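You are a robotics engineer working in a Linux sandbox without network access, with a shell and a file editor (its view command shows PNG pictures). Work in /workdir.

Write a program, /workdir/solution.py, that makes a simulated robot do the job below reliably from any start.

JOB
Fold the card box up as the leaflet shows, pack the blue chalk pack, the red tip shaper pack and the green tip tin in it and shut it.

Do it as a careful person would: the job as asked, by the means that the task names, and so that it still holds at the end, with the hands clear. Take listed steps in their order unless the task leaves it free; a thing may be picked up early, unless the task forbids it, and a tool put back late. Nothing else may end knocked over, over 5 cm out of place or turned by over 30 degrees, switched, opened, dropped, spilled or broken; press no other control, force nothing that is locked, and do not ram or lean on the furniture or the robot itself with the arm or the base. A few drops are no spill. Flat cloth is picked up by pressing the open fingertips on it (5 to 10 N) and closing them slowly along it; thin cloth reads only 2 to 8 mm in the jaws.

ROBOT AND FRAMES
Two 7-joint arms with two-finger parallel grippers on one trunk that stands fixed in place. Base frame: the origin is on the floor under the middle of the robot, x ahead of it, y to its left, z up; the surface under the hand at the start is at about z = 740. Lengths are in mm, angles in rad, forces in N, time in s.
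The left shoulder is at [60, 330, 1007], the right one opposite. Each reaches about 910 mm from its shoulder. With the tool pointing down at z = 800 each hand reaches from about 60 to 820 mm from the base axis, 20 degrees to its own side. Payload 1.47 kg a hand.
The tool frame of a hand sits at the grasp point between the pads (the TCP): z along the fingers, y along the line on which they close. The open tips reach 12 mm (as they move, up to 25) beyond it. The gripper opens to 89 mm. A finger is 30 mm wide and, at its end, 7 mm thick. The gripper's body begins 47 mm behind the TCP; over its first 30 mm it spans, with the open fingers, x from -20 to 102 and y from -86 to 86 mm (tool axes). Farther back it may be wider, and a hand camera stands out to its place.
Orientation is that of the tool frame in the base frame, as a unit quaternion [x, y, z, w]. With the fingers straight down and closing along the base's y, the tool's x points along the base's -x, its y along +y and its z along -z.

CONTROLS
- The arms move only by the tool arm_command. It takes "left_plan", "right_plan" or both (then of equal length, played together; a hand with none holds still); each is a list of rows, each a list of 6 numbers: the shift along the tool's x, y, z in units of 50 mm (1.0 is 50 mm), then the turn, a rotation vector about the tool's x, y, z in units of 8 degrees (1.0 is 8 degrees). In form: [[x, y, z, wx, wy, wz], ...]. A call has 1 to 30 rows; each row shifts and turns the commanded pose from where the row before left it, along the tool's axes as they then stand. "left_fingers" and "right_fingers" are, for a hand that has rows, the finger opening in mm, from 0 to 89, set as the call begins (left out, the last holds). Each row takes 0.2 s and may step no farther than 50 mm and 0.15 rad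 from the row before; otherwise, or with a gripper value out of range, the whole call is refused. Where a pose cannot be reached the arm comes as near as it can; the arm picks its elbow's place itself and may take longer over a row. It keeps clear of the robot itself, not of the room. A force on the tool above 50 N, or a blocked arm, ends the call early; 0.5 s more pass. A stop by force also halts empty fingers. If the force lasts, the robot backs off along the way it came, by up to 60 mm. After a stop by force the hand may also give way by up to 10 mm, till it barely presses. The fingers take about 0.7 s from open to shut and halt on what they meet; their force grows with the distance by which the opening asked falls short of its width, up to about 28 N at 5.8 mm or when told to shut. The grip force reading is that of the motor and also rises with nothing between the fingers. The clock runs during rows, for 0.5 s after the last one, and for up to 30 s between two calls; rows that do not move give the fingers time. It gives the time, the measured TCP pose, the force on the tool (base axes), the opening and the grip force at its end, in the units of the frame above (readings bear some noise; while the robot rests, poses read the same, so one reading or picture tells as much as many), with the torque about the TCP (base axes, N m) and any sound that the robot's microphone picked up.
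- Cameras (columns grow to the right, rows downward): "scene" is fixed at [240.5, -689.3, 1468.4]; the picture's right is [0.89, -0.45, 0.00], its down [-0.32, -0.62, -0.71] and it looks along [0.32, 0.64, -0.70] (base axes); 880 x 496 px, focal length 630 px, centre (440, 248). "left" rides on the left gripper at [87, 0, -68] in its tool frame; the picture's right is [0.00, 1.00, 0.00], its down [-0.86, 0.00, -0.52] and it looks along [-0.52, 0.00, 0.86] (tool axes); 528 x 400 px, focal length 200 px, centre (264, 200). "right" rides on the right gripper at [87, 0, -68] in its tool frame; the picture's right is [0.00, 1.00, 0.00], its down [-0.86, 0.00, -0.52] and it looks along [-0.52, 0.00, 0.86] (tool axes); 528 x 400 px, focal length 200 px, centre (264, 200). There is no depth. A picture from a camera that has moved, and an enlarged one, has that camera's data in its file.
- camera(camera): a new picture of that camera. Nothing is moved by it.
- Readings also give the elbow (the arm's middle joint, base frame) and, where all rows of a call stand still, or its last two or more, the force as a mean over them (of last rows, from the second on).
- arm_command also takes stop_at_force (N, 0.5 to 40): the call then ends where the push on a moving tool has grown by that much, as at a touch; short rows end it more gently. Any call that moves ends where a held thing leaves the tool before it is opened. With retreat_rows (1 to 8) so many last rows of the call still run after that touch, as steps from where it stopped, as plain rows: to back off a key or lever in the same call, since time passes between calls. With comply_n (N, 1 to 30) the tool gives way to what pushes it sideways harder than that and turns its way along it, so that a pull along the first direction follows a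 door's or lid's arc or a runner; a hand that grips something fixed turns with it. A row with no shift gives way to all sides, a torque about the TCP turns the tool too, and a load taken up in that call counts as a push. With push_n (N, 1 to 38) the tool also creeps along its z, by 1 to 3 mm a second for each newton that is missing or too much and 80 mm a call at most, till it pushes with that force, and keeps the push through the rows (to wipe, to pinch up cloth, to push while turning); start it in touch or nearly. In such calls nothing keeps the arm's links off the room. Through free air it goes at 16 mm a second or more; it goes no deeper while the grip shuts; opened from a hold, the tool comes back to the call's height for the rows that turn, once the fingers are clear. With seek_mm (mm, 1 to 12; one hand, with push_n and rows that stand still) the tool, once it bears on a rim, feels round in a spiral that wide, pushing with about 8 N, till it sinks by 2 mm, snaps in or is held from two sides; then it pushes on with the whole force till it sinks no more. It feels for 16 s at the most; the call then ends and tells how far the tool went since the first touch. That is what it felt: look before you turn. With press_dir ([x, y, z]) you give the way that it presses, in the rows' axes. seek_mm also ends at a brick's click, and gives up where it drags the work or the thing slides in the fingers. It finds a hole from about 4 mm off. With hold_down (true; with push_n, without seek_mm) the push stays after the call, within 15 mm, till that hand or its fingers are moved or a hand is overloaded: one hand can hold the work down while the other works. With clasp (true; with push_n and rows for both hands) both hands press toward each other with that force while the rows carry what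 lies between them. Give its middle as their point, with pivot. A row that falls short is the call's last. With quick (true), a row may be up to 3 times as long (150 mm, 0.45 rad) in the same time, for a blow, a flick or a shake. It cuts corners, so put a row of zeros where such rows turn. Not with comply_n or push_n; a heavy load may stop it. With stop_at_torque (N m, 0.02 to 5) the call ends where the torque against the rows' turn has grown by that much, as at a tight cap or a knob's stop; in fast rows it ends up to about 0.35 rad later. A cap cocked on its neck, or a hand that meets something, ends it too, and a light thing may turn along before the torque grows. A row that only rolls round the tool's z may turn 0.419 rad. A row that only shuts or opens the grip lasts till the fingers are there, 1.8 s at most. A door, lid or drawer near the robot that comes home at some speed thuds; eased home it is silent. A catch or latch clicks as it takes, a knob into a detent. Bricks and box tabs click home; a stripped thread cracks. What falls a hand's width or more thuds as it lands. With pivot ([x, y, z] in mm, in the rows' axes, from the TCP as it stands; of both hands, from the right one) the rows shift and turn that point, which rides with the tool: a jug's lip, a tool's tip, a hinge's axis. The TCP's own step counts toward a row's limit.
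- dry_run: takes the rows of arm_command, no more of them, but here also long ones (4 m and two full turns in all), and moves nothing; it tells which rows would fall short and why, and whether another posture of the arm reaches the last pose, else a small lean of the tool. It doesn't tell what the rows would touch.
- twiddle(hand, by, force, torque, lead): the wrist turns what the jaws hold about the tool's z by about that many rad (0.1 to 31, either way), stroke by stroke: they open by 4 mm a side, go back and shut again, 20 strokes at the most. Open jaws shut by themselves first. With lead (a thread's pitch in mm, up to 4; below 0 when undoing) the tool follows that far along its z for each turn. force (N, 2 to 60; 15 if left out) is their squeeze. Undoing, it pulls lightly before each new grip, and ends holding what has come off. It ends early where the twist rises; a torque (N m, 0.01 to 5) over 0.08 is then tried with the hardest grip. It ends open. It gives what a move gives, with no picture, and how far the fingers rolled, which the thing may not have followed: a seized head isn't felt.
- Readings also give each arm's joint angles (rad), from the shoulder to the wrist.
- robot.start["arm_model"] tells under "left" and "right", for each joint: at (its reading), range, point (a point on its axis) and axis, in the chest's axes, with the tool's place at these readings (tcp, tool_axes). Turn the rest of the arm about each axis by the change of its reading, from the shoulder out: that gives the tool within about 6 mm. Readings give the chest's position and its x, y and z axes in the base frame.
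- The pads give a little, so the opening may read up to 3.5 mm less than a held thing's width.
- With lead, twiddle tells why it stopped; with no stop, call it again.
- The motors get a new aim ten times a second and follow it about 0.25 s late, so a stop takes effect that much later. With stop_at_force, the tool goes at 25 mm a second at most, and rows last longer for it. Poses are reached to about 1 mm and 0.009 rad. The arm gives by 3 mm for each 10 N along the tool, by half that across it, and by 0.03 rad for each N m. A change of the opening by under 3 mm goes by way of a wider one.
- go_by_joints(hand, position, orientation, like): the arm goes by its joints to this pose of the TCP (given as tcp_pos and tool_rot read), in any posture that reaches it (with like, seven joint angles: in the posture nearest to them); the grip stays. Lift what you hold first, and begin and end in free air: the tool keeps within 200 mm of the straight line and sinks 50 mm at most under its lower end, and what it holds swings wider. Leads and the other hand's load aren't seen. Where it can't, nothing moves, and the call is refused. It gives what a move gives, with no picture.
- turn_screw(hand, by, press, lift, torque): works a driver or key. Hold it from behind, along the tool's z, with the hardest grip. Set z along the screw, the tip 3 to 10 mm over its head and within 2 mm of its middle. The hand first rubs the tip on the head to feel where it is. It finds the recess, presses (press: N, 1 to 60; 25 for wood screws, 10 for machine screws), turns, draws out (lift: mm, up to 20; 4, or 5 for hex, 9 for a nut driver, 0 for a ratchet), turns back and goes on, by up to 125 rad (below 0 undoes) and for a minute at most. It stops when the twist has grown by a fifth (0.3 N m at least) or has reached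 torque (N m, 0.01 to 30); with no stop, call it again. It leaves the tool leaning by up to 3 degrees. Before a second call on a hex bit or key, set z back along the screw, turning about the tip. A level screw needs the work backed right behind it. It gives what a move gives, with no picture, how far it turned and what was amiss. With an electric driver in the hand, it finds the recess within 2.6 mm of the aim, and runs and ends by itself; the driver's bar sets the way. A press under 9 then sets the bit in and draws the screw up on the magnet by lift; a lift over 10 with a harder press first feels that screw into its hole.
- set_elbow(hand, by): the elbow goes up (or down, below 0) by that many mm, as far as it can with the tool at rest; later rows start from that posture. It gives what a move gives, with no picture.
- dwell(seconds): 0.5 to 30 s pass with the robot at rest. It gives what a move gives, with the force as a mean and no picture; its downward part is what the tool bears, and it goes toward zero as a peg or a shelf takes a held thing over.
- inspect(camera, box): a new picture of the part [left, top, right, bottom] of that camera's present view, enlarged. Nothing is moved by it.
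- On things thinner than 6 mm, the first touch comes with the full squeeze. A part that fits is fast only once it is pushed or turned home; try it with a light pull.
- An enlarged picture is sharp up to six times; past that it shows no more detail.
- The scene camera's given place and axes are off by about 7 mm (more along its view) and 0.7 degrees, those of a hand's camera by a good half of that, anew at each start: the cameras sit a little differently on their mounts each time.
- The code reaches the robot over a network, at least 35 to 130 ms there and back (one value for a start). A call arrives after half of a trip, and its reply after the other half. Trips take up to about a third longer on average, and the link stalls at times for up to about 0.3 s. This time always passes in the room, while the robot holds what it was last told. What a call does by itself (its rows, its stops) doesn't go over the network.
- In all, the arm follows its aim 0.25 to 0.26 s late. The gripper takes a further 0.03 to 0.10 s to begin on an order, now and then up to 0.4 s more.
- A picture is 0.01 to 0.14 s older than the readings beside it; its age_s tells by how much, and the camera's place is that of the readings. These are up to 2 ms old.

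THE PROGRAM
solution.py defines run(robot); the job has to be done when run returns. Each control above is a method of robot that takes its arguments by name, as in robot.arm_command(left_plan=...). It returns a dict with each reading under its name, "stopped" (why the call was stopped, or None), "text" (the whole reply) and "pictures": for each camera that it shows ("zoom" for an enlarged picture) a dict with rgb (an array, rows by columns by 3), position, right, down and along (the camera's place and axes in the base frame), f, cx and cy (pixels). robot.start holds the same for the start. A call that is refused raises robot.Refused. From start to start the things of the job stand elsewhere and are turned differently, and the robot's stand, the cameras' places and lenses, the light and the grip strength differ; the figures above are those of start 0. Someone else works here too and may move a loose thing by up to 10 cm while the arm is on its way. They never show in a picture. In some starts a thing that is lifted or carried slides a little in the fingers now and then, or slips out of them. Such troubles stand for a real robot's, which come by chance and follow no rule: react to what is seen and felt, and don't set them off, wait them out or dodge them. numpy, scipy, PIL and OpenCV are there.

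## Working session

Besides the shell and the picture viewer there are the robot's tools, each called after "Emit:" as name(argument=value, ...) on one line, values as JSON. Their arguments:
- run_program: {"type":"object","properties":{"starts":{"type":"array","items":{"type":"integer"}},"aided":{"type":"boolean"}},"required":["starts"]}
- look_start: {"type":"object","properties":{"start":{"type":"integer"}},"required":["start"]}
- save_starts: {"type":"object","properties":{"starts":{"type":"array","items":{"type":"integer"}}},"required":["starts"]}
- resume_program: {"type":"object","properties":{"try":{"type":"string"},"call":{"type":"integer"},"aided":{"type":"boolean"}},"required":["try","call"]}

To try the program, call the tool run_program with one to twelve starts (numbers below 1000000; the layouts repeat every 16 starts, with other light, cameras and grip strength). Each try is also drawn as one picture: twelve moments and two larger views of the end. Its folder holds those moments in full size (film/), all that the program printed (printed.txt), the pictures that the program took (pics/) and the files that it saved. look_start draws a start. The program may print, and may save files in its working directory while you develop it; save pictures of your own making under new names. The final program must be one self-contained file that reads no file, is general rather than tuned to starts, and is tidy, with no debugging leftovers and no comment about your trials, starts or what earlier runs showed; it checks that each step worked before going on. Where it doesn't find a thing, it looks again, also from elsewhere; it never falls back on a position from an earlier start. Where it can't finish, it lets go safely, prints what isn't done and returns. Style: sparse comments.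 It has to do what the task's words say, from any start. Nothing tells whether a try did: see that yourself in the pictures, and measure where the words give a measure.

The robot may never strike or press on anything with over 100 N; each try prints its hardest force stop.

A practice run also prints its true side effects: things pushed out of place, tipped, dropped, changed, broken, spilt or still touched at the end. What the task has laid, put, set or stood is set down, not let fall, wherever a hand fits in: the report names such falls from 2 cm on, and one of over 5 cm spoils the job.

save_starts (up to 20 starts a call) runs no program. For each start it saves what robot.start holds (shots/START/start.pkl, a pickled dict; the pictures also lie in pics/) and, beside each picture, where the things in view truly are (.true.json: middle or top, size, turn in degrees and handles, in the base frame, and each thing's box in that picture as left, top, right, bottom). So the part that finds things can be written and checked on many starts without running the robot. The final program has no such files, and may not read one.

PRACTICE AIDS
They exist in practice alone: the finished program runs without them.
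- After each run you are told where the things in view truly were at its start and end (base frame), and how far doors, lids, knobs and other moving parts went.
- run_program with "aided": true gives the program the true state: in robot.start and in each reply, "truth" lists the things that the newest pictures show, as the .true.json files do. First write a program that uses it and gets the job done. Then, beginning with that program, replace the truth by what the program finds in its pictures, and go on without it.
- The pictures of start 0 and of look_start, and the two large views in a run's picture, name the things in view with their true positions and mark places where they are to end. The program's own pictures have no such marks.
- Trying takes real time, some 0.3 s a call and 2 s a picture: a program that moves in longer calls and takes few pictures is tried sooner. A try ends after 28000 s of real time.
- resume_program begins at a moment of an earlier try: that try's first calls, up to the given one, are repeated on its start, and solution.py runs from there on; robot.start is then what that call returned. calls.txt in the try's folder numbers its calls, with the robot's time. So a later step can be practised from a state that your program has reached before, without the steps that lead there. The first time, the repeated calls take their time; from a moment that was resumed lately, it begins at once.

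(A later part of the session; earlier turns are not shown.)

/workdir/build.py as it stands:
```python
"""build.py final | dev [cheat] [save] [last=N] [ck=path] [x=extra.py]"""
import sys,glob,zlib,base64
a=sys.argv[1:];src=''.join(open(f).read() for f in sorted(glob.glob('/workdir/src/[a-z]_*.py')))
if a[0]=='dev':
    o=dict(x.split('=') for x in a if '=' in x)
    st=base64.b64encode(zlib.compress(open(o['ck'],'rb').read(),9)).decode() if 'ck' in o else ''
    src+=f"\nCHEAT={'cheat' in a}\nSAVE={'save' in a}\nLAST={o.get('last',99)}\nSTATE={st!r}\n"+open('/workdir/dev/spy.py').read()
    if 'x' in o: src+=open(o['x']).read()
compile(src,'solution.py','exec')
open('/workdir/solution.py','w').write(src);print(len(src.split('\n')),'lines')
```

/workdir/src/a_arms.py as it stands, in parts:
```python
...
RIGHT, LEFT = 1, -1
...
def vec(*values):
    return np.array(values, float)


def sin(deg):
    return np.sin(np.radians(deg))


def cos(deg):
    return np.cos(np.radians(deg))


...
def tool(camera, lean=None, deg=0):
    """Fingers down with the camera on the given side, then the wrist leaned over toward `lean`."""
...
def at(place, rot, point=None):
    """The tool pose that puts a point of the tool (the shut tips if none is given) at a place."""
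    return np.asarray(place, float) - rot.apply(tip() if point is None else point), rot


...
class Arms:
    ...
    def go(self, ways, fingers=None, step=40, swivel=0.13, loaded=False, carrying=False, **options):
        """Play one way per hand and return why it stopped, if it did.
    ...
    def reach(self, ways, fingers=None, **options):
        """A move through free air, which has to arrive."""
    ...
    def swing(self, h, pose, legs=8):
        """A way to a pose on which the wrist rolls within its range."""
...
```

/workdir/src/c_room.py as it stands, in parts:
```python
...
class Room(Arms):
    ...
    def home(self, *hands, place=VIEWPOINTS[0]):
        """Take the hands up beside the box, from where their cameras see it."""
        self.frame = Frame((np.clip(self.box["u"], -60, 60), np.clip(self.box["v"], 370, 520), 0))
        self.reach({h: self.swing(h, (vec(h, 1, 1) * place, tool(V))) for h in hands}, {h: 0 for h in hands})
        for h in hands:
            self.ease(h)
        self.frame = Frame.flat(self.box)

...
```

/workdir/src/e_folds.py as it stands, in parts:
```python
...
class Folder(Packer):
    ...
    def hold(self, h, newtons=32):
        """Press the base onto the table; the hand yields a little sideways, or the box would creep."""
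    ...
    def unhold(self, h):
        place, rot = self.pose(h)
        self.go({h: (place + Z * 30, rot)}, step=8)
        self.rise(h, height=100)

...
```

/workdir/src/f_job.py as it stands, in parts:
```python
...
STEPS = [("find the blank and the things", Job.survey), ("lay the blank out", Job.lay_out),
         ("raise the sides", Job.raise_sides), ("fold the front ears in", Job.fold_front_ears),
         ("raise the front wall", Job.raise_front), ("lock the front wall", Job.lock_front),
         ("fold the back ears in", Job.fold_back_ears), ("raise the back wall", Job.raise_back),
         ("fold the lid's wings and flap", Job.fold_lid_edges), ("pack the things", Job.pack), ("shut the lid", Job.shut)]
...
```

```bash
cd /workdir; cat > dev/lg.sh <<'E'
#!/bin/bash
# lg.sh run_start from to [width]
sed -n "/STEP $2 /,/STEP $3 /p" /workdir/runs/$1/log.txt | grep -v "home<\|look<\|rise<\|ease<\|hold<.*F([-0-9]*,[-0-9]*,-\?[0-2]) " | sed -E 's/<[a-z_]+:/:/; s/ STOP row [0-9]+ \((left|right) hand\):/ STOP/; s/^([0-9]+) [0-9]+s/\1/' | cut -c1-${4:-120}
E
chmod +x dev/lg.sh; dev/lg.sh 043_start12 3 4; echo; dev/lg.sh 043_start3 3 4 | head -24; echo;  dev/lg.sh 043_start2 5 6 | head -62
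```

```text
STEP 3 fold the front ears in
119 hold: L(-24,47,30) F(-0,-2,16) w0 | b(-1,1,-1)
120 slide: L(-25,158,30) F(0,-5,13) w0 | LFE=-43 b(-1,96,-3)
121 slide: L(-28,153,41) F(0,-0,1) w0 | b(-2,96,-3)
LOOK 127 0.82 (-5,364,-2) err(-0.1,-1.4,0.7) RFE=110/-44 0.6s
131 hold: R(23,47,30) F(-1,1,31) w0 | b(-2,3,0)
132 sweep: L(-125,-58,87) F(-0,-1,0) w0 | b(-2,3,0)
133 sweep: L(-124,-57,34) F(0,0,0) w0 | b(-2,3,0)
134 sweep: L(-57,-43,35) F(-0,0,0) w0 | LS=89 LFE=145 b(-2,3,0)
135 sweep: | b(-2,3,-1)
136 sweep: L(-68,-93,90) F(-0,0,0) w0 | LFE=84 b(-2,3,-1)
137 nudge: L(-119,-16,46) F(0,0,-0) w0 | b(-2,3,-1)
138 nudge: L(-102,-15,50) F(-6,0,-1) w0 | LS=92 b(-2,3,0)
139 nudge: L(-115,-14,94) F(-0,-0,0) w0 | b(-2,3,0)
LOOK 147 0.78 (-3,360,-2) err(0.6,-1.6,0.8) LS=92/92 LFE=86/84 RFE=110/-44 1.9s
STEP 4 raise the front wall

STEP 3 fold the front ears in
90 hold: L(-25,47,30) F(-0,-1,17) w0 | b(-0,1,-1)
91 slide: L(-24,158,30) F(-0,-5,15) w0 | b(1,96,-3)
92 slide: L(-27,152,36) F(0,-0,-1) w0 | b(-1,94,-3)
LOOK 97 0.74 (-5,511,-2) err(-0.8,-0.9,0.9) LFE=-54/-43 0.8s
101 hold: L(-25,47,30) F(1,0,16) w0 | b(2,2,-1)
102 slide: L(-24,54,30) F(-2,-7,21) w0 | LFE=-43 b(2,9,-1)
103 slide: L(-27,48,34) F(1,0,0) w0 | b(1,7,-1)
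LOOK 108 0.84 (-4,518,-2) err(0.0,-0.5,0.6) LFE=-54/-43 0.4s
112 hold: L(-25,47,29) F(1,0,32) w0 | b(1,2,-1)
113 sweep: R(125,-58,88) F(-1,1,-0) w0 | b(1,2,-1)
114 sweep: R(125,-57,33) F(-0,-1,-0) w0 | b(1,2,-1)
115 sweep: R(58,-54,32) F(7,-22,6) w0 | RS=95 RFE=94 b(1,17,6)
116 sweep: | b(1,18,7)
117 sweep: R(67,-85,91) F(-1,0,0) w0 | b(1,17,7)
118 nudge: R(120,-14,50) F(0,0,0) w0 | b(1,16,7)
119 nudge: R(105,-15,49) F(11,-1,6) w0 | b(1,16,7)
120 nudge: R(111,-15,94) F(-1,0,0) w0 | b(1,16,7)
LOOK 127 0.83 (-1,517,5) err(1.0,-0.1,0.4) RS=96/95 LFE=-54/-43 RFE=94/94 2.4s
131 hold: R(25,47,30) F(-2,-0,32) w0 | b(-1,2,-0)
132 sweep: L(-125,-58,90) F(-0,0,1) w0 | b(-1,2,-0)
133 sweep: L(-124,-57,33) F(0,0,1) w0 | b(-1,2,-0)
134 sweep: L(-57,-42,33) F(1,-1,1) w0 | LS=88 LFE=146 b(-1,2,-0)
135 sweep: | b(-1,2,-0)

STEP 5 lock the front wall
185 hold: L(-25,47,29) F(1,-1,34) w0 | FW=42 b(-0,0,-0)
186 roll: R(0,-173,90) F(-1,0,-0) w0 | b(-0,0,-0)
187 roll: R(1,-86,96) F(-0,-1,1) w0 | LFE=89 RFE=89 FW=87 WT=4 IW=4 b(-0,0,-0)
188 roll: R(1,-38,83) F(0,-2,3) w0 | FW=91 WT=58 IW=12 b(-0,0,-0)
189 roll: R(1,-43,83) F(0,-1,3) w12 | WT=60 b(-0,0,-0)
190 roll: R(1,-49,82) F(-0,0,3) w26 | IW=10 b(-0,0,-0)
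191 roll: R(1,-55,79) F(0,-0,3) w40 | WT=63 b(-0,0,-0)
192 roll: R(0,-54,60) F(-1,-0,3) w40 | WT=91 b(-0,0,-0)
193 roll: R(-0,-53,42) F(-1,-2,7) w36 | WT=98 IW=32 b(-0,0,-0)
194 roll: R(-0,-57,41) F(1,4,10) w22 | IW=58 b(-0,0,-0)
195 grip: R(-0,-58,40) F(1,2,7) w21 | FW=88 IW=61 b(-0,0,-0)
196 roll: R(-0,-58,41) F(-2,5,2) w21 | WT=97 b(-0,0,-0)
197 roll: R(-0,-58,41) F(-4,6,-3) w20 | IW=63 b(-0,0,-0)
198 roll: R(-0,-58,43) F(-3,5,-4) w20 | WT=91 IW=69 b(-0,0,-0,t1)
199 roll: R(-0,-59,46) F(-2,5,-3) w17 | WT=84 IW=81 BW=3 b(-0,0,-0,t2)
200 roll: R(0,-59,49) F(-3,5,-4) w16 | WT=78 IW=90 b(-0,0,-0,t4)
201 roll: R(0,-61,42) F(1,2,2) w15 | b(-0,0,-0)
202 grip: R(0,-63,41) F(1,3,2) w24 | WT=82 IW=82 b(-0,0,-0)
203 roll: R(1,-78,95) F(0,-1,-0) w24 | LFE=87 RFE=87 FW=52 WT=55 IW=48 BW=0 b(-0,0,-0)
205 grip: R(1,-76,151) F(-0,0,0) w49 | b(-0,0,-0)
206 withdraw: R(1,-94,198) F(0,-0,0) w49 | b(-0,0,-0)
208 withdraw: L(-40,56,54) F(-0,-2,-1) w0 | b(-6,-1,-0)
LOOK 214 0.86 (-15,462,-3) err(0.4,-0.2,0.4) FW=38/51 WT=84/55 IW=27/48 1.6s
218 hold: L(-24,46,30) F(-0,1,32) w0 | b(1,0,-0)
219 roll: R(1,-97,120) F(-0,0,0) w0 | b(1,0,-0)
220 roll: R(-0,-40,83) F(-0,0,1) w0 | b(1,0,-0)
221 roll: R(-1,-40,82) F(1,0,-0) w0 | b(1,0,-0)
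222 roll: R(-1,-45,81) F(1,1,0) w12 | FW=50 b(1,0,-0)
223 roll: R(-0,-52,81) F(0,0,1) w26 | RFE=86 FW=35 b(1,0,-0)
224 roll: R(-1,-59,78) F(-0,0,-0) w40 | FW=21 b(1,0,-0)
225 roll: R(-1,-56,59) F(1,-1,2) w40 | FW=3 WT=69 IW=65 b(1,0,-0)
226 roll: R(-1,-54,40) F(-0,2,2) w36 | FW=-0 WT=81 IW=80 b(1,0,-0)
227 roll: R(-1,-62,36) F(-0,2,2) w19 | WT=84 b(1,0,-0)
228 grip: R(-1,-62,36) F(-0,2,2) w0 | RFE=88 FW=2 WT=86 b(1,0,-0)
229 roll: R(-1,-63,39) F(-0,-1,2) w0 | WT=84 IW=78 b(1,0,-0)
230 roll: R(-1,-63,42) F(0,1,3) w0 | FW=6 IW=75 b(1,0,-0)
231 roll: R(-1,-62,44) F(1,1,2) w0 | FW=10 WT=81 IW=73 b(1,0,-0)
232 roll: R(-1,-63,48) F(0,1,1) w0 | FW=11 WT=79 IW=71 b(1,0,-0)
233 roll: R(-1,-62,51) F(-1,-1,2) w0 | FW=14 WT=77 IW=68 b(1,0,-0)
234 roll: R(-1,-63,42) F(-0,1,2) w0 | FW=5 WT=81 IW=77 b(1,0,-0)
235 grip: R(-1,-63,42) F(1,2,4) w24 | RFE=85 FW=-0 WT=74 IW=80 b(1,0,-0)
236 roll: R(-1,-78,96) F(0,-0,0) w24 | FW=14 WT=55 IW=48 b(1,0,-0)
238 grip: R(-0,-78,150) F(1,-1,-0) w49 | b(1,0,-0)
239 withdraw: R(-0,-95,197) F(-0,0,0) w49 | b(1,0,-0)
241 withdraw: L(-39,55,54) F(0,-1,0) w0 | LFE=86 b(-5,-2,-0)
LOOK 247 0.93 (-20,461,-3) err(0.1,1.2,0.3) FW=13/15 WT=84/55 IW=14/48 1.2s
251 hold: L(-24,48,30) F(2,0,33) w0 | b(1,1,-0)
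252 roll: R(0,-101,120) F(0,0,-1) w0 | b(1,1,-0)
253 roll: R(0,-38,82) F(0,0,-0) w0 | b(1,1,-0)
254 roll: R(-0,-39,82) F(1,1,0) w0 | b(1,1,-0)
255 roll: R(-1,-43,82) F(-0,-1,-0) w12 | b(1,1,-0)
256 roll: R(0,-51,80) F(-2,0,0) w26 | b(1,1,-0)
257 roll: R(0,-58,79) F(-0,-0,-0) w40 | b(1,1,-0)
258 roll: R(-1,-56,59) F(0,0,0) w40 | b(1,1,-0)
259 roll: R(-1,-53,39) F(1,-0,-0) w36 | FW=12 b(1,1,-0)
260 roll: R(-1,-62,36) F(-1,-0,-0) w18 | FW=14 b(1,1,-0)
261 grip: R(-1,-63,36) F(0,-0,1) w0 | b(1,1,-0)
262 roll: R(-0,-62,38) F(-0,-0,0) w0 | b(1,1,-0)
263 roll: R(0,-63,40) F(-0,-0,0) w0 | b(1,1,-0)
264 roll: R(0,-63,44) F(1,0,1) w0 | b(1,1,-0)
265 roll: R(-1,-63,47) F(-1,0,-0) w0 | b(1,1,-0)
```

```bash
cd /workdir; grep -h "limit" runs/043_start10/log.txt runs/042_start9/log.txt | cut -c1-260; for s in 6 7 10 12; do echo "== $s"; dev/lg.sh 043_start$s 5 6 | grep -E "roll|snap|hold" | tail -24 | head -22 | awk 'NR<=1||NR>=4' | cut -c1-100 | head -16; done
```

```text
84 190s sweep<fold_front_ears: R(60,-89,37) F(2,-1,0) w0 STOP row 24 (right hand): passed its limit at 56 N (the J[[0.4, 0.3, 0.2, 2.3, -0.1, 0.6, 0.6], [0.4, 0.8, 0.1, 1.4, 0.3, 1.1, 0.3]] | RS=98 RFE=26 FW=-2 b(-15,17,-5)
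124 273s sweep<fold_front_ears: L(-56,-81,37) F(-2,-1,-1) w0 STOP row 26 (left hand): passed its limit at 51 N (the  J[[0.3, 0.9, 0.2, 1.4, 0.2, 1.1, 0.3], [0.5, 0.4, 0.0, 2.1, -0.0, 0.7, 0.5]] | LFE=30 b(19,24,3)
49 94s drag<lay_out: R(101,500,27) F(-0,0,0) w0 L(-102,400,28) F(0,-0,0) w0 STOP row 4 (left hand): passed its limit at 50 N (the r J[[0.4, 0.4, 0.1, 2.2, -0.1, 0.6, 0.5], [0.5, 0.2, 0.1, 2.5, -0.0, 0.5, 0.6]] | b(-4,5,-4)
== 6
214 roll: R(0,-171,91) F(0,-0,-1) w0 | b(1,3,-0)
217 roll: R(-3,-48,82) F(-1,-2,4) w12 | WT=55 b(1,3,-0)
218 roll: R(-3,-54,82) F(0,-2,4) w26 | b(1,3,-0)
219 roll: R(-3,-61,79) F(-1,-1,4) w40 | b(1,3,-0)
220 roll: R(-2,-57,61) F(-1,-0,4) w40 | WT=92 b(1,3,-0)
221 roll: R(-1,-54,41) F(-1,1,5) w36 | WT=98 IW=38 b(1,3,-0)
222 roll: R(-0,-56,41) F(-0,12,7) w20 | FW=88 IW=60 b(1,3,-0)
224 roll: R(-1,-56,41) F(-2,14,0) w20 | b(1,3,-0)
225 roll: R(0,-58,41) F(-2,14,-4) w19 | WT=93 IW=67 b(1,1,-0)
226 roll: R(0,-63,44) F(-1,7,-4) w10 | WT=71 IW=110 b(1,0,-0)
227 roll: R(0,-63,44) F(-1,7,-7) w10 | b(1,0,-0)
228 roll: R(-0,-63,46) F(-3,9,-9) w10 | b(1,0,-0,t1)
229 roll: R(0,-63,44) F(3,2,3) w10 | b(1,0,-0)
231 roll: R(-1,-81,96) F(-0,-0,0) w24 | b(1,0,-0)
232 snap: R(0,-71,95) F(0,-0,0) w0 | b(1,0,-0)
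233 snap: R(1,-69,76) F(-0,-0,0) w0 | b(1,0,-0)
== 7
203 hold: L(-24,49,29) F(2,1,33) w0 | b(2,4,-0)
206 roll: R(0,-40,83) F(1,-3,4) w0 | FW=91 WT=55 IW=12 b(1,4,-0)
207 roll: R(0,-45,82) F(-1,-1,3) w11 | WT=57 IW=10 b(1,4,-0)
208 roll: R(0,-51,81) F(-0,-1,4) w26 | WT=59 b(1,4,-0)
209 roll: R(0,-57,79) F(0,-2,2) w40 | b(1,4,-0)
210 roll: R(0,-55,60) F(1,-1,3) w40 | WT=95 b(1,4,-0)
211 roll: R(0,-52,41) F(-1,2,5) w37 | WT=98 IW=35 b(1,4,-0)
212 roll: R(0,-55,40) F(1,9,7) w21 | FW=88 IW=60 b(1,4,-0)
214 roll: R(0,-55,40) F(-2,10,1) w20 | b(1,4,-0)
215 roll: R(1,-56,41) F(-3,12,-4) w20 | WT=93 IW=66 b(2,4,-0)
216 roll: R(1,-59,43) F(-1,6,-5) w14 | WT=73 IW=99 b(2,3,-0)
217 roll: R(1,-60,46) F(-2,7,-6) w11 | WT=70 IW=106 BW=2 b(2,3,-0,t2)
218 roll: R(1,-60,47) F(-2,7,-10) w10 | IW=110 b(2,3,-0,t2)
219 roll: R(1,-61,43) F(3,2,4) w10 | b(2,3,-0)
221 roll: R(1,-79,96) F(1,0,-1) w25 | b(2,3,-0)
222 snap: R(-1,-72,96) F(-0,0,0) w0 | b(2,3,-0)
== 10
197 hold: L(-24,47,29) F(-0,-2,32) w0 | b(0,2,-0)
200 roll: R(-0,-39,82) F(2,-3,2) w0 | FW=91 WT=58 IW=12 b(0,2,-0)
201 roll: R(-1,-43,83) F(-2,-1,3) w12 | WT=60 IW=10 b(0,2,-0)
202 roll: R(-1,-48,82) F(0,1,4) w26 | b(0,2,-0)
203 roll: R(-0,-56,80) F(-1,0,2) w40 | WT=62 b(0,2,-0)
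204 roll: R(-1,-54,60) F(-0,0,3) w40 | WT=92 b(0,2,-0)
205 roll: R(-2,-52,42) F(0,-2,7) w36 | FW=89 WT=98 IW=35 b(0,2,-0)
206 roll: R(-1,-56,40) F(-1,5,8) w21 | IW=60 b(0,2,-0)
208 roll: R(-1,-57,40) F(-2,8,0) w20 | WT=92 IW=69 b(0,2,-0)
209 roll: R(-1,-57,40) F(-2,8,-3) w19 | WT=89 IW=73 b(0,2,-0)
210 roll: R(-1,-59,43) F(-1,6,-4) w15 | WT=76 IW=94 BW=2 b(0,2,-0,t1)
211 roll: R(-1,-60,45) F(-2,4,-5) w12 | WT=70 IW=104 b(0,2,-0,t2)
212 roll: R(-1,-61,46) F(-3,7,-10) w10 | IW=110 b(1,2,-0,t2)
213 roll: R(-0,-62,40) F(-1,2,-3) w10 | WT=72 IW=108 b(1,2,-0)
215 roll: R(-1,-78,96) F(-0,0,-0) w24 | b(1,2,-0)
216 snap: R(0,-72,95) F(0,0,-0) w0 | b(1,2,-0)
== 12
295 snap: R(1,-71,94) F(0,-0,-0) w0 | b(2,1,-0)
298 snap: R(0,-69,71) F(1,-2,10) w0 | b(2,1,-0)
299 snap: R(0,-69,70) F(3,-2,12) w0 | b(2,1,-0)
300 snap: R(0,-69,70) F(5,-5,20) w0 | b(2,1,-0)
301 snap: R(0,-69,70) F(6,-5,25) w0 | b(2,1,-0)
302 snap: R(2,-74,105) F(-0,1,-1) w0 | b(2,1,-0)
303 snap: R(43,-69,93) F(-0,0,-0) w0 | b(2,1,-0)
304 snap: R(44,-72,97) F(0,0,-1) w0 | b(2,1,-0)
305 snap: R(46,-70,75) F(0,-0,-1) w0 | b(2,1,-0)
306 snap: R(46,-70,70) F(2,-2,4) w0 | b(2,1,-0)
307 snap: R(46,-70,70) F(4,-4,11) w0 | b(2,1,-0)
308 snap: R(45,-69,70) F(6,-7,19) w0 | b(2,1,-0)
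309 snap: R(45,-69,70) F(7,-8,24) w0 | b(2,1,-0)
310 snap: R(46,-73,104) F(-0,-0,1) w0 | b(2,1,-0)
311 snap: R(-47,-73,95) F(-0,-1,-0) w0 | b(2,1,-0)
312 snap: R(-45,-68,78) F(-0,-0,0) w0 | b(2,1,-0)
```

```bash
cd /workdir
ls runs/043_start3 runs/043_start2 | grep "ck_0[2-5]" | tr '\n' ' '; cat > dev/x_ear.py <<'E'
def xs(self):
    for h in (RIGHT, LEFT):
        self.hold(-h); end = -1
        def on(deg, z=9):
            normal = vec(h * cos(deg), end * sin(deg), 0)
            gap = 1.5 + max(np.abs(normal) @ (6.5, 15, 0), np.abs(normal) @ (12.5, 10, 0))
            return at(vec(86.5 * h, 63.3 * end, z) + 32 * vec(-h * sin(deg), end * cos(deg), 0) + gap * normal, tool(V, U * h, 15 * max(cos(deg), 0)))
        self.reach({h: self.swing(h, on(-70, 65))}, {h: 0})
        self.reach({h: on(-70)})
        for a in np.linspace(-55, 152, 15):
            self.go({h: on(a)}, step=8, loaded=True)
        self.go({h: [on(a) for a in np.linspace(137, 65, 6)] + [on(65, 65)]}, step=12)
        self.home(h); self.unhold(-h)
STEPS[3] = ('x', xs)
E
python3 build.py dev last=3 x=dev/x_ear.py ck=runs/043_start3/ck_03_108.pkl; dev/lg.sh 043_start12 5 6 | grep -E "LOOK|click|grip|withdraw" | cut -c1-150
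```

```text
ck_02_102.pkl ck_02_59.pkl ck_02_80.pkl ck_03_102.pkl ck_03_113.pkl ck_03_134.pkl ck_03_153.pkl ck_04_153.pkl ck_04_165.pkl ck_04_181.pkl ck_05_181.pkl ck_05_214.pkl ck_05_247.pkl ck_05_280.pkl ck_02_43.pkl ck_02_65.pkl ck_02_86.pkl ck_03_108.pkl ck_03_127.pkl ck_03_146.pkl ck_03_86.pkl ck_03_97.pkl ck_04_146.pkl ck_04_162.pkl ck_05_162.pkl ck_05_173.pkl ck_05_206.pkl ck_05_238.pkl ck_05_270.pkl 1443 lines
LOOK 189 0.73 (-8,453,-4) err(-0.7,-3.0,0.1) RFE=110/-44 0.9s
286 grip: R(-1,-57,42) F(2,6,11) w20 | WT=95 IW=63 b(1,2,-0)
293 grip: R(0,-62,43) F(0,0,0) w24 | WT=70 IW=106 b(2,1,-0)
LOOK 327 0.82 (-9,450,-4) err(-0.2,-0.4,0.4) RFE=110/-62 FW=90/89 WT=84/70 IW=95/104 1.4s
```

Emit:
resume_program(try="043_start3", call=108, aided=true)

```text
start 3: the program ran to its end; ended at 258 s after 34 calls; force stops 1, the hardest at 50 N; side effects: none; picture: runs/044_start3/film.png
truly, at the start (base frame, mm): card box middle [517.0, 67.0, 741.0], turned -94.0 degrees; blue chalk pack middle [489.0, 287.0, 752.0], turned 136.0 degrees; card box inside top [519.0, 67.0, 743.0], turned -94.0 degrees; red tip shaper pack middle [772.0, 310.0, 750.0], turned -31.0 degrees; green tip tin middle [527.0, -129.0, 749.0], turned 94.0 degrees; card box right front ear middle [419.0, -34.0, 741.0], turned to -0.0 degrees (shut 90.0, open 0.0); card box left front ear middle [435.0, 182.0, 741.0], turned to -0.0 degrees (shut 90.0, open 0.0); card box left side middle [525.0, 175.0, 741.0], turned to 0.0 degrees (shut 90.0, open 0.0); card box right side middle [509.0, -40.0, 741.0], turned to 0.0 degrees (shut 90.0, open 0.0); card box wall top middle [404.0, 75.0, 741.0], turned to -0.0 degrees (shut 90.0, open 0.0); card box inner wall middle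 [380.0, 77.0, 741.0], turned to -0.0 degrees (shut 90.0, open 0.0); card box front wall middle [429.0, 74.0, 741.0], turned to -0.0 degrees (shut 90.0, open 0.0); card box left back ear middle [612.0, 169.0, 741.0], turned to 0.0 degrees (shut 90.0, open 0.0); card box right back ear middle [597.0, -46.0, 741.0], turned to 0.0 degrees (shut 90.0, open 0.0); card box back wall middle [605.0, 61.0, 741.0], turned to -0.0 degrees (shut 90.0, open 0.0); card box left lid wing middle [698.0, 153.0, 741.0], turned to 0.0 degrees (shut 90.0, open 0.0)
truly, at the end (base frame, mm): card box middle [514.0, 6.0, 741.0], turned -92.0 degrees; blue chalk pack middle [489.0, 287.0, 752.0], turned 136.0 degrees; card box inside top [516.0, 6.0, 743.0], turned -92.0 degrees; green tip tin middle [507.0, -221.0, 749.0], turned 93.0 degrees; card box left back ear middle [598.0, 109.0, 761.0], turned to -44.9 degrees (shut 90.0, open 0.0); card box left side middle [517.0, 95.0, 763.0], turned to 83.1 degrees (shut 90.0, open 0.0); card box right back ear middle [591.0, -102.0, 762.0], turned to -44.4 degrees (shut 90.0, open 0.0); card box right side middle [511.0, -82.0, 763.0], turned to 87.2 degrees (shut 90.0, open 0.0); card box back wall middle [602.0, 2.0, 742.0], turned to 0.0 degrees (shut 90.0, open 0.0); card box lid middle [685.0, -1.0, 742.0], turned to -0.0 degrees (shut 90.0, open 0.0); card box right front ear middle [440.0, -53.0, 764.0], turned to 72.1 degrees (shut 90.0, open 0.0); card box right lid wing middle [684.0, -99.0, 742.0], turned to 0.0 degrees (shut 90.0, open 0.0); card box left lid wing middle [691.0, 97.0, 742.0], turned to 0.1 degrees (shut 90.0, open 0.0); card box left front ear middle [435.0, 116.0, 761.0], turned to -42.8 degrees (shut 90.0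, open 0.0); card box front wall middle [426.0, 9.0, 742.0], turned to 0.2 degrees (shut 90.0, open 0.0); card box wall top middle [401.0, 10.0, 742.0], turned to -0.0 degrees (shut 90.0, open 0.0)
truly, parts that move: card box right front ear turns from 90 (shut) to 0 (open) degrees: -0 at the start, -78.6 to 142.5 on the way, 72.1 at the end; card box left front ear turns from 90 (shut) to 0 (open) degrees: -0 at the start, -78.9 to 0.7 on the way, -42.8 at the end; card box left side turns from 90 (shut) to 0 (open) degrees: 0 at the start, 0 to 160.9 on the way, 83.1 at the end; card box right side turns from 90 (shut) to 0 (open) degrees: 0 at the start, -0.1 to 160.6 on the way, 87.2 at the end; card box wall top turns from 90 (shut) to 0 (open) degrees: -0 at the start, -0 to -0 on the way, -0 at the end; card box inner wall turns from 90 (shut) to 0 (open) degrees: -0 at the start, -0 to -0 on the way, -0 at the end; card box front wall turns from 90 (shut) to 0 (open) degrees: -0 at the start, -0.3 to 0.3 on the way, 0.2 at the end; card box left back ear turns from 90 (shut) to 0 (open) degrees: 0 at the start, -78.9 to 0.8 on the way, -44.9 at the end
FAILED 3 x a hand could not get to its place call 138
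end step 3 calls 142 t 258s real 36s
```

```bash
cd /workdir; d=$(ls runs | tail -1); echo $d; dev/lg.sh $d 3 4 100
```

```text
044_start3
STEP 3 x
113 hold: L(-24,47,29) F(1,0,32) w0 | b(3,4,0)
114 xs: R(126,-58,89) F(-0,-0,-0) w0 | b(3,4,0)
115 xs: R(124,-57,33) F(-0,-0,-1) w0 | b(3,4,0)
116 xs: R(125,-67,34) F(0,-0,-0) w0 | b(3,4,0)
117 xs: R(125,-76,33) F(-0,1,0) w0 | RFE=-34 b(3,4,0)
118 xs: R(121,-84,33) F(0,0,-1) w0 | RFE=-21 b(3,4,0)
119 xs: R(112,-91,33) F(0,0,-0) w0 | RS=85 RFE=-6 b(3,4,0)
120 xs: R(104,-96,33) F(0,-1,1) w0 | RFE=7 b(3,4,0)
121 xs: R(96,-98,33) F(0,-1,1) w0 | RS=89 RFE=19 b(3,4,0)
122 xs: R(87,-98,32) F(1,1,-0) w0 | RFE=32 b(3,4,0)
123 xs: R(77,-96,33) F(0,0,1) w0 | RS=91 RFE=48 b(3,4,0)
124 xs: R(67,-93,33) F(0,-0,1) w0 | RFE=62 b(3,4,0)
125 xs: R(59,-86,33) F(1,-1,-1) w0 | RFE=75 b(3,4,0)
126 xs: R(52,-77,33) F(-0,-1,-0) w0 | RFE=88 b(3,4,0)
127 xs: R(49,-70,33) F(0,-1,1) w0 | RFE=101 b(3,4,0)
128 xs: R(49,-61,34) F(-1,1,-0) w0 | RFE=115 b(3,4,0)
129 xs: R(51,-51,33) F(-1,-1,-0) w0 | RFE=129 b(3,4,0)
130 xs: R(55,-42,33) F(-1,-1,-1) w0 | RS=88 RFE=142 b(3,4,0)
131 xs: R(69,-93,88) F(0,-0,0) w0 | RFE=72 b(3,4,0)
135 hold: R(35,51,107) F(15,-2,10) w0 | b(-2,-4,0)
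136 hold: R(29,51,104) F(22,-1,13) w0 | b(-2,-4,0)
137 hold: R(28,50,102) F(25,3,15) w0 | b(-2,-4,0)
139 withdraw: R(35,67,132) F(-0,0,-0) w0 | b(-2,-4,0)
141 withdraw: L(-64,55,121) F(-1,0,0) w0 | b(-2,-4,0)
```

```bash
cd /workdir; ls; wc -l src/*.py; cat build.py; cat src/a_arms.py
```

```text
build.py
dev
pics
runs
shots
solution.py
src
start0
view
  206 src/a_arms.py
  366 src/b_sight.py
  129 src/c_room.py
  169 src/d_things.py
  238 src/e_folds.py
  196 src/f_job.py
 1304 total
"""build.py final | dev [cheat] [save] [last=N] [ck=path] [x=extra.py]"""
import sys,glob,zlib,base64
a=sys.argv[1:];src=''.join(open(f).read() for f in sorted(glob.glob('/workdir/src/[a-z]_*.py')))
if a[0]=='dev':
    o=dict(x.split('=') for x in a if '=' in x)
    st=base64.b64encode(zlib.compress(open(o['ck'],'rb').read(),9)).decode() if 'ck' in o else ''
    src+=f"\nCHEAT={'cheat' in a}\nSAVE={'save' in a}\nLAST={o.get('last',99)}\nSTATE={st!r}\n"+open('/workdir/dev/spy.py').read()
    if 'x' in o: src+=open(o['x']).read()
compile(src,'solution.py','exec')
open('/workdir/solution.py','w').write(src);print(len(src.split('\n')),'lines')
"""Fold the card box as its leaflet shows, pack the three things and shut the lid.

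Places are (u, v, z) in mm: u to the right, v ahead, z above the table. Folding moves are written in the
box's own frame: its origin under the middle of the base, v toward the lid. Angles are in degrees.
"""
import re

import cv2
import numpy as np
from scipy.optimize import least_squares
from scipy.spatial.transform import Rotation as Rot

RIGHT, LEFT = 1, -1
HAND = {RIGHT: "right", LEFT: "left"}
U, V, Z = np.eye(3)
TO_BASE = Rot.from_euler("z", -90, degrees=True)
TABLE_TOP = np.array([0.0, 0.0, 740.0])
EASY_JOINTS = [0.3, 0.0, 0.0, 2.25, 0.0, 0.92, 0.3]
ARM_REACH, WRIST = 700, 267


class Failed(Exception):
    """A step could not be done."""


def vec(*values):
    return np.array(values, float)


def sin(deg):
    return np.sin(np.radians(deg))


def cos(deg):
    return np.cos(np.radians(deg))


def wrap(deg, period=360):
    return (deg + period / 2) % period - period / 2


def turn(axis, deg):
    return Rot.from_rotvec(np.radians(deg) * np.asarray(axis, float))


def tool(camera, lean=None, deg=0):
    """Fingers down with the camera on the given side, then the wrist leaned over toward `lean`."""
    rot = Rot.from_matrix(np.stack([camera, np.cross(-Z, camera), -Z], 1))
    if lean is None:
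        return rot
    axis = np.cross(Z, lean)
    return turn(axis / np.linalg.norm(axis), deg) * rot


def tip(opening=0):
    """The middle between the fingertips, in tool axes."""
    return vec(0, 0, np.sqrt(55 ** 2 - (opening / 2 - 9) ** 2) - 30.04)


def pad(rot, side, opening):
    """The end of the pad of the finger that is on the given side."""
    return tip(opening) + V * np.sign(rot.apply(V) @ side) * opening / 2


def at(place, rot, point=None):
    """The tool pose that puts a point of the tool (the shut tips if none is given) at a place."""
    return np.asarray(place, float) - rot.apply(tip() if point is None else point), rot


class Frame:
    def __init__(self, origin=(0, 0, 0), rot=Rot.identity()):
        self.origin, self.rot = np.asarray(origin, float), rot

    @classmethod
    def flat(cls, state):
        return cls((state["u"], state["v"], 0), turn(Z, state["yaw"]))

    def out(self, pose):
        return self.origin + self.rot.apply(pose[0]), self.rot * pose[1]

    def into(self, pose):
        return self.rot.inv().apply(pose[0] - self.origin), self.rot.inv() * pose[1]


BASE = Frame(TABLE_TOP, TO_BASE)


class Arms:
    """Moves the hands along ways that are given in the present frame."""

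    def __init__(self, robot):
        self.robot = robot
        self.reading = robot.start
        self.frame = Frame()
        self.aim = {h: self.measured(h) for h in HAND}
        self.clicks = 0

    def read(self, h, name):
        return self.reading[f"{HAND[h]}_{name}"]

    def measured(self, h):
        return BASE.into((np.array(self.read(h, "tcp_pos")), Rot.from_quat(self.read(h, "tool_rot"))))

    def pose(self, h):
        return self.frame.into(self.measured(h))

    def force(self, h):
        return (TO_BASE * self.frame.rot).inv().apply(self.read(h, "ft_force"))

    def opening(self, h):
        return self.read(h, "grip_width")

    def wait(self, seconds):
        self.reading = self.robot.dwell(seconds=seconds)

    def rows(self, start, poses):
        rows = []
        for pose in poses:
            shift, rot = Frame(*start).into(pose)
            rows.append([float(x) for x in (*shift / 50, *rot.as_rotvec(degrees=True) / 8)])
            start = pose
        return rows

    def track(self, ways, starts, step, swivel):
        """Cut the ways into rows that the hands play together."""
        legs = max(map(len, ways.values()))
        ways = {h: [starts[h]] + way + way[-1:] * (legs - len(way)) for h, way in ways.items()}
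        track = {h: way[:1] for h, way in ways.items()}
        for leg in range(legs):
            moves = {h: Frame(*way[leg]).into(way[leg + 1]) for h, way in ways.items()}
            n = int(max(max(np.linalg.norm(p) / step, r.magnitude() / swivel) for p, r in moves.values()) + 0.999) or 1
            for h, (shift, rot) in moves.items():
                start, roll = Frame(*ways[h][leg]), rot.as_rotvec()
                track[h] += [start.out((shift * k / n, Rot.from_rotvec(roll * k / n))) for k in range(1, n + 1)]
        return track

    def go(self, ways, fingers=None, step=40, swivel=0.13, loaded=False, carrying=False, **options):
        """Play one way per hand and return why it stopped, if it did.

        A loaded move goes on from the commanded pose, so that the arm's give doesn't pile up as force.
        """
        ways = {h: [self.frame.out(p) for p in (way if isinstance(way, list) else [way])] for h, way in ways.items()}
        track = self.track(ways, {h: self.aim[h] if loaded else self.measured(h) for h in ways}, step, swivel)
        grips = {f"{HAND[h]}_fingers": float(w) for h, w in (fingers or {}).items()}
        while len(next(iter(track.values()))) > 1:
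            plans = {f"{HAND[h]}_plan": self.rows(poses[0], poses[1:31]) for h, poses in track.items()}
            self.reading = self.robot.arm_command(**plans, **grips, **options)
            self.clicks += "".join(re.findall(r"heard: .*", self.reading["text"])).count("click")
            stopped = self.reading["stopped"]
            if not stopped:
                track = {h: poses[min(30, len(poses) - 1):] for h, poses in track.items()}
                continue
            self.aim = {h: self.measured(h) for h in HAND}
            if carrying or "held thing left" not in stopped:
                return stopped
            row = max(int(re.search(r"row (\d+)", stopped).group(1)), 1)
            track = self.track({h: poses[row:] or poses[-1:] for h, poses in track.items()}, self.aim, step, swivel)
        for h in ways:
            self.aim[h] = self.measured(h) if "push_n" in options else track[h][-1]
        return None

    def reach(self, ways, fingers=None, **options):
        """A move through free air, which has to arrive."""
        goals = {h: way[-1] if isinstance(way, list) else way for h, way in ways.items()}
        for _ in range(3):
            if self.go(ways, fingers, **options):
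                break
            if all(np.linalg.norm(self.pose(h)[0] - goal[0]) < 2.5 for h, goal in goals.items()):
                return
            ways = goals
        if any(np.linalg.norm(self.pose(h)[0] - goal[0]) > 8 for h, goal in goals.items()):
            raise Failed("a hand could not get to its place")

    def grip(self, h, opening):
        self.go({h: [self.frame.into(self.aim[h])] * 4}, {h: opening}, loaded=True)

    def push(self, ways, newtons, along=-Z, **options):
        h = next(iter(ways))
        direction = [float(x) for x in self.pose(h)[1].inv().apply(along)]
        return self.go(ways, push_n=newtons, press_dir=direction, **options)

    def swing(self, h, pose, legs=8):
        """A way to a pose on which the wrist rolls within its range."""
        def heading(rot):
            x = (self.frame.rot * rot).apply(U)
            return ((np.degrees(np.arctan2(-x[0], x[1])) * h + 140) % 360 - 140) * h

        (p0, r0), (p1, r1) = self.pose(h), pose
        roll = heading(r1) - heading(r0)
        rest = ((turn(Z, roll) * r0).inv() * r1).as_rotvec()
        return [(p0 + (p1 - p0) * k, turn(Z, roll * k) * r0 * Rot.from_rotvec(rest * k))
                for k in np.linspace(0, 1, legs + 1)[1:]]

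    def ease(self, h):
        """Unwind the arm's joints without moving the hand."""
        if np.abs(np.subtract(self.read(h, "joint angles"), EASY_JOINTS))[[0, 2, 4]].max() > 0.6:
            try:
                self.reading = self.robot.go_by_joints(hand=HAND[h], position=self.read(h, "tcp_pos"),
                                                       orientation=self.read(h, "tool_rot"), like=EASY_JOINTS)
            except self.robot.Refused:
                return
            self.aim[h] = self.measured(h)

    def reaches(self, h, pose):
        place, rot = self.frame.out(pose)
        return np.linalg.norm(place - rot.apply(Z) * WRIST - vec(330 * h, 60, 267)) < ARM_REACH
```

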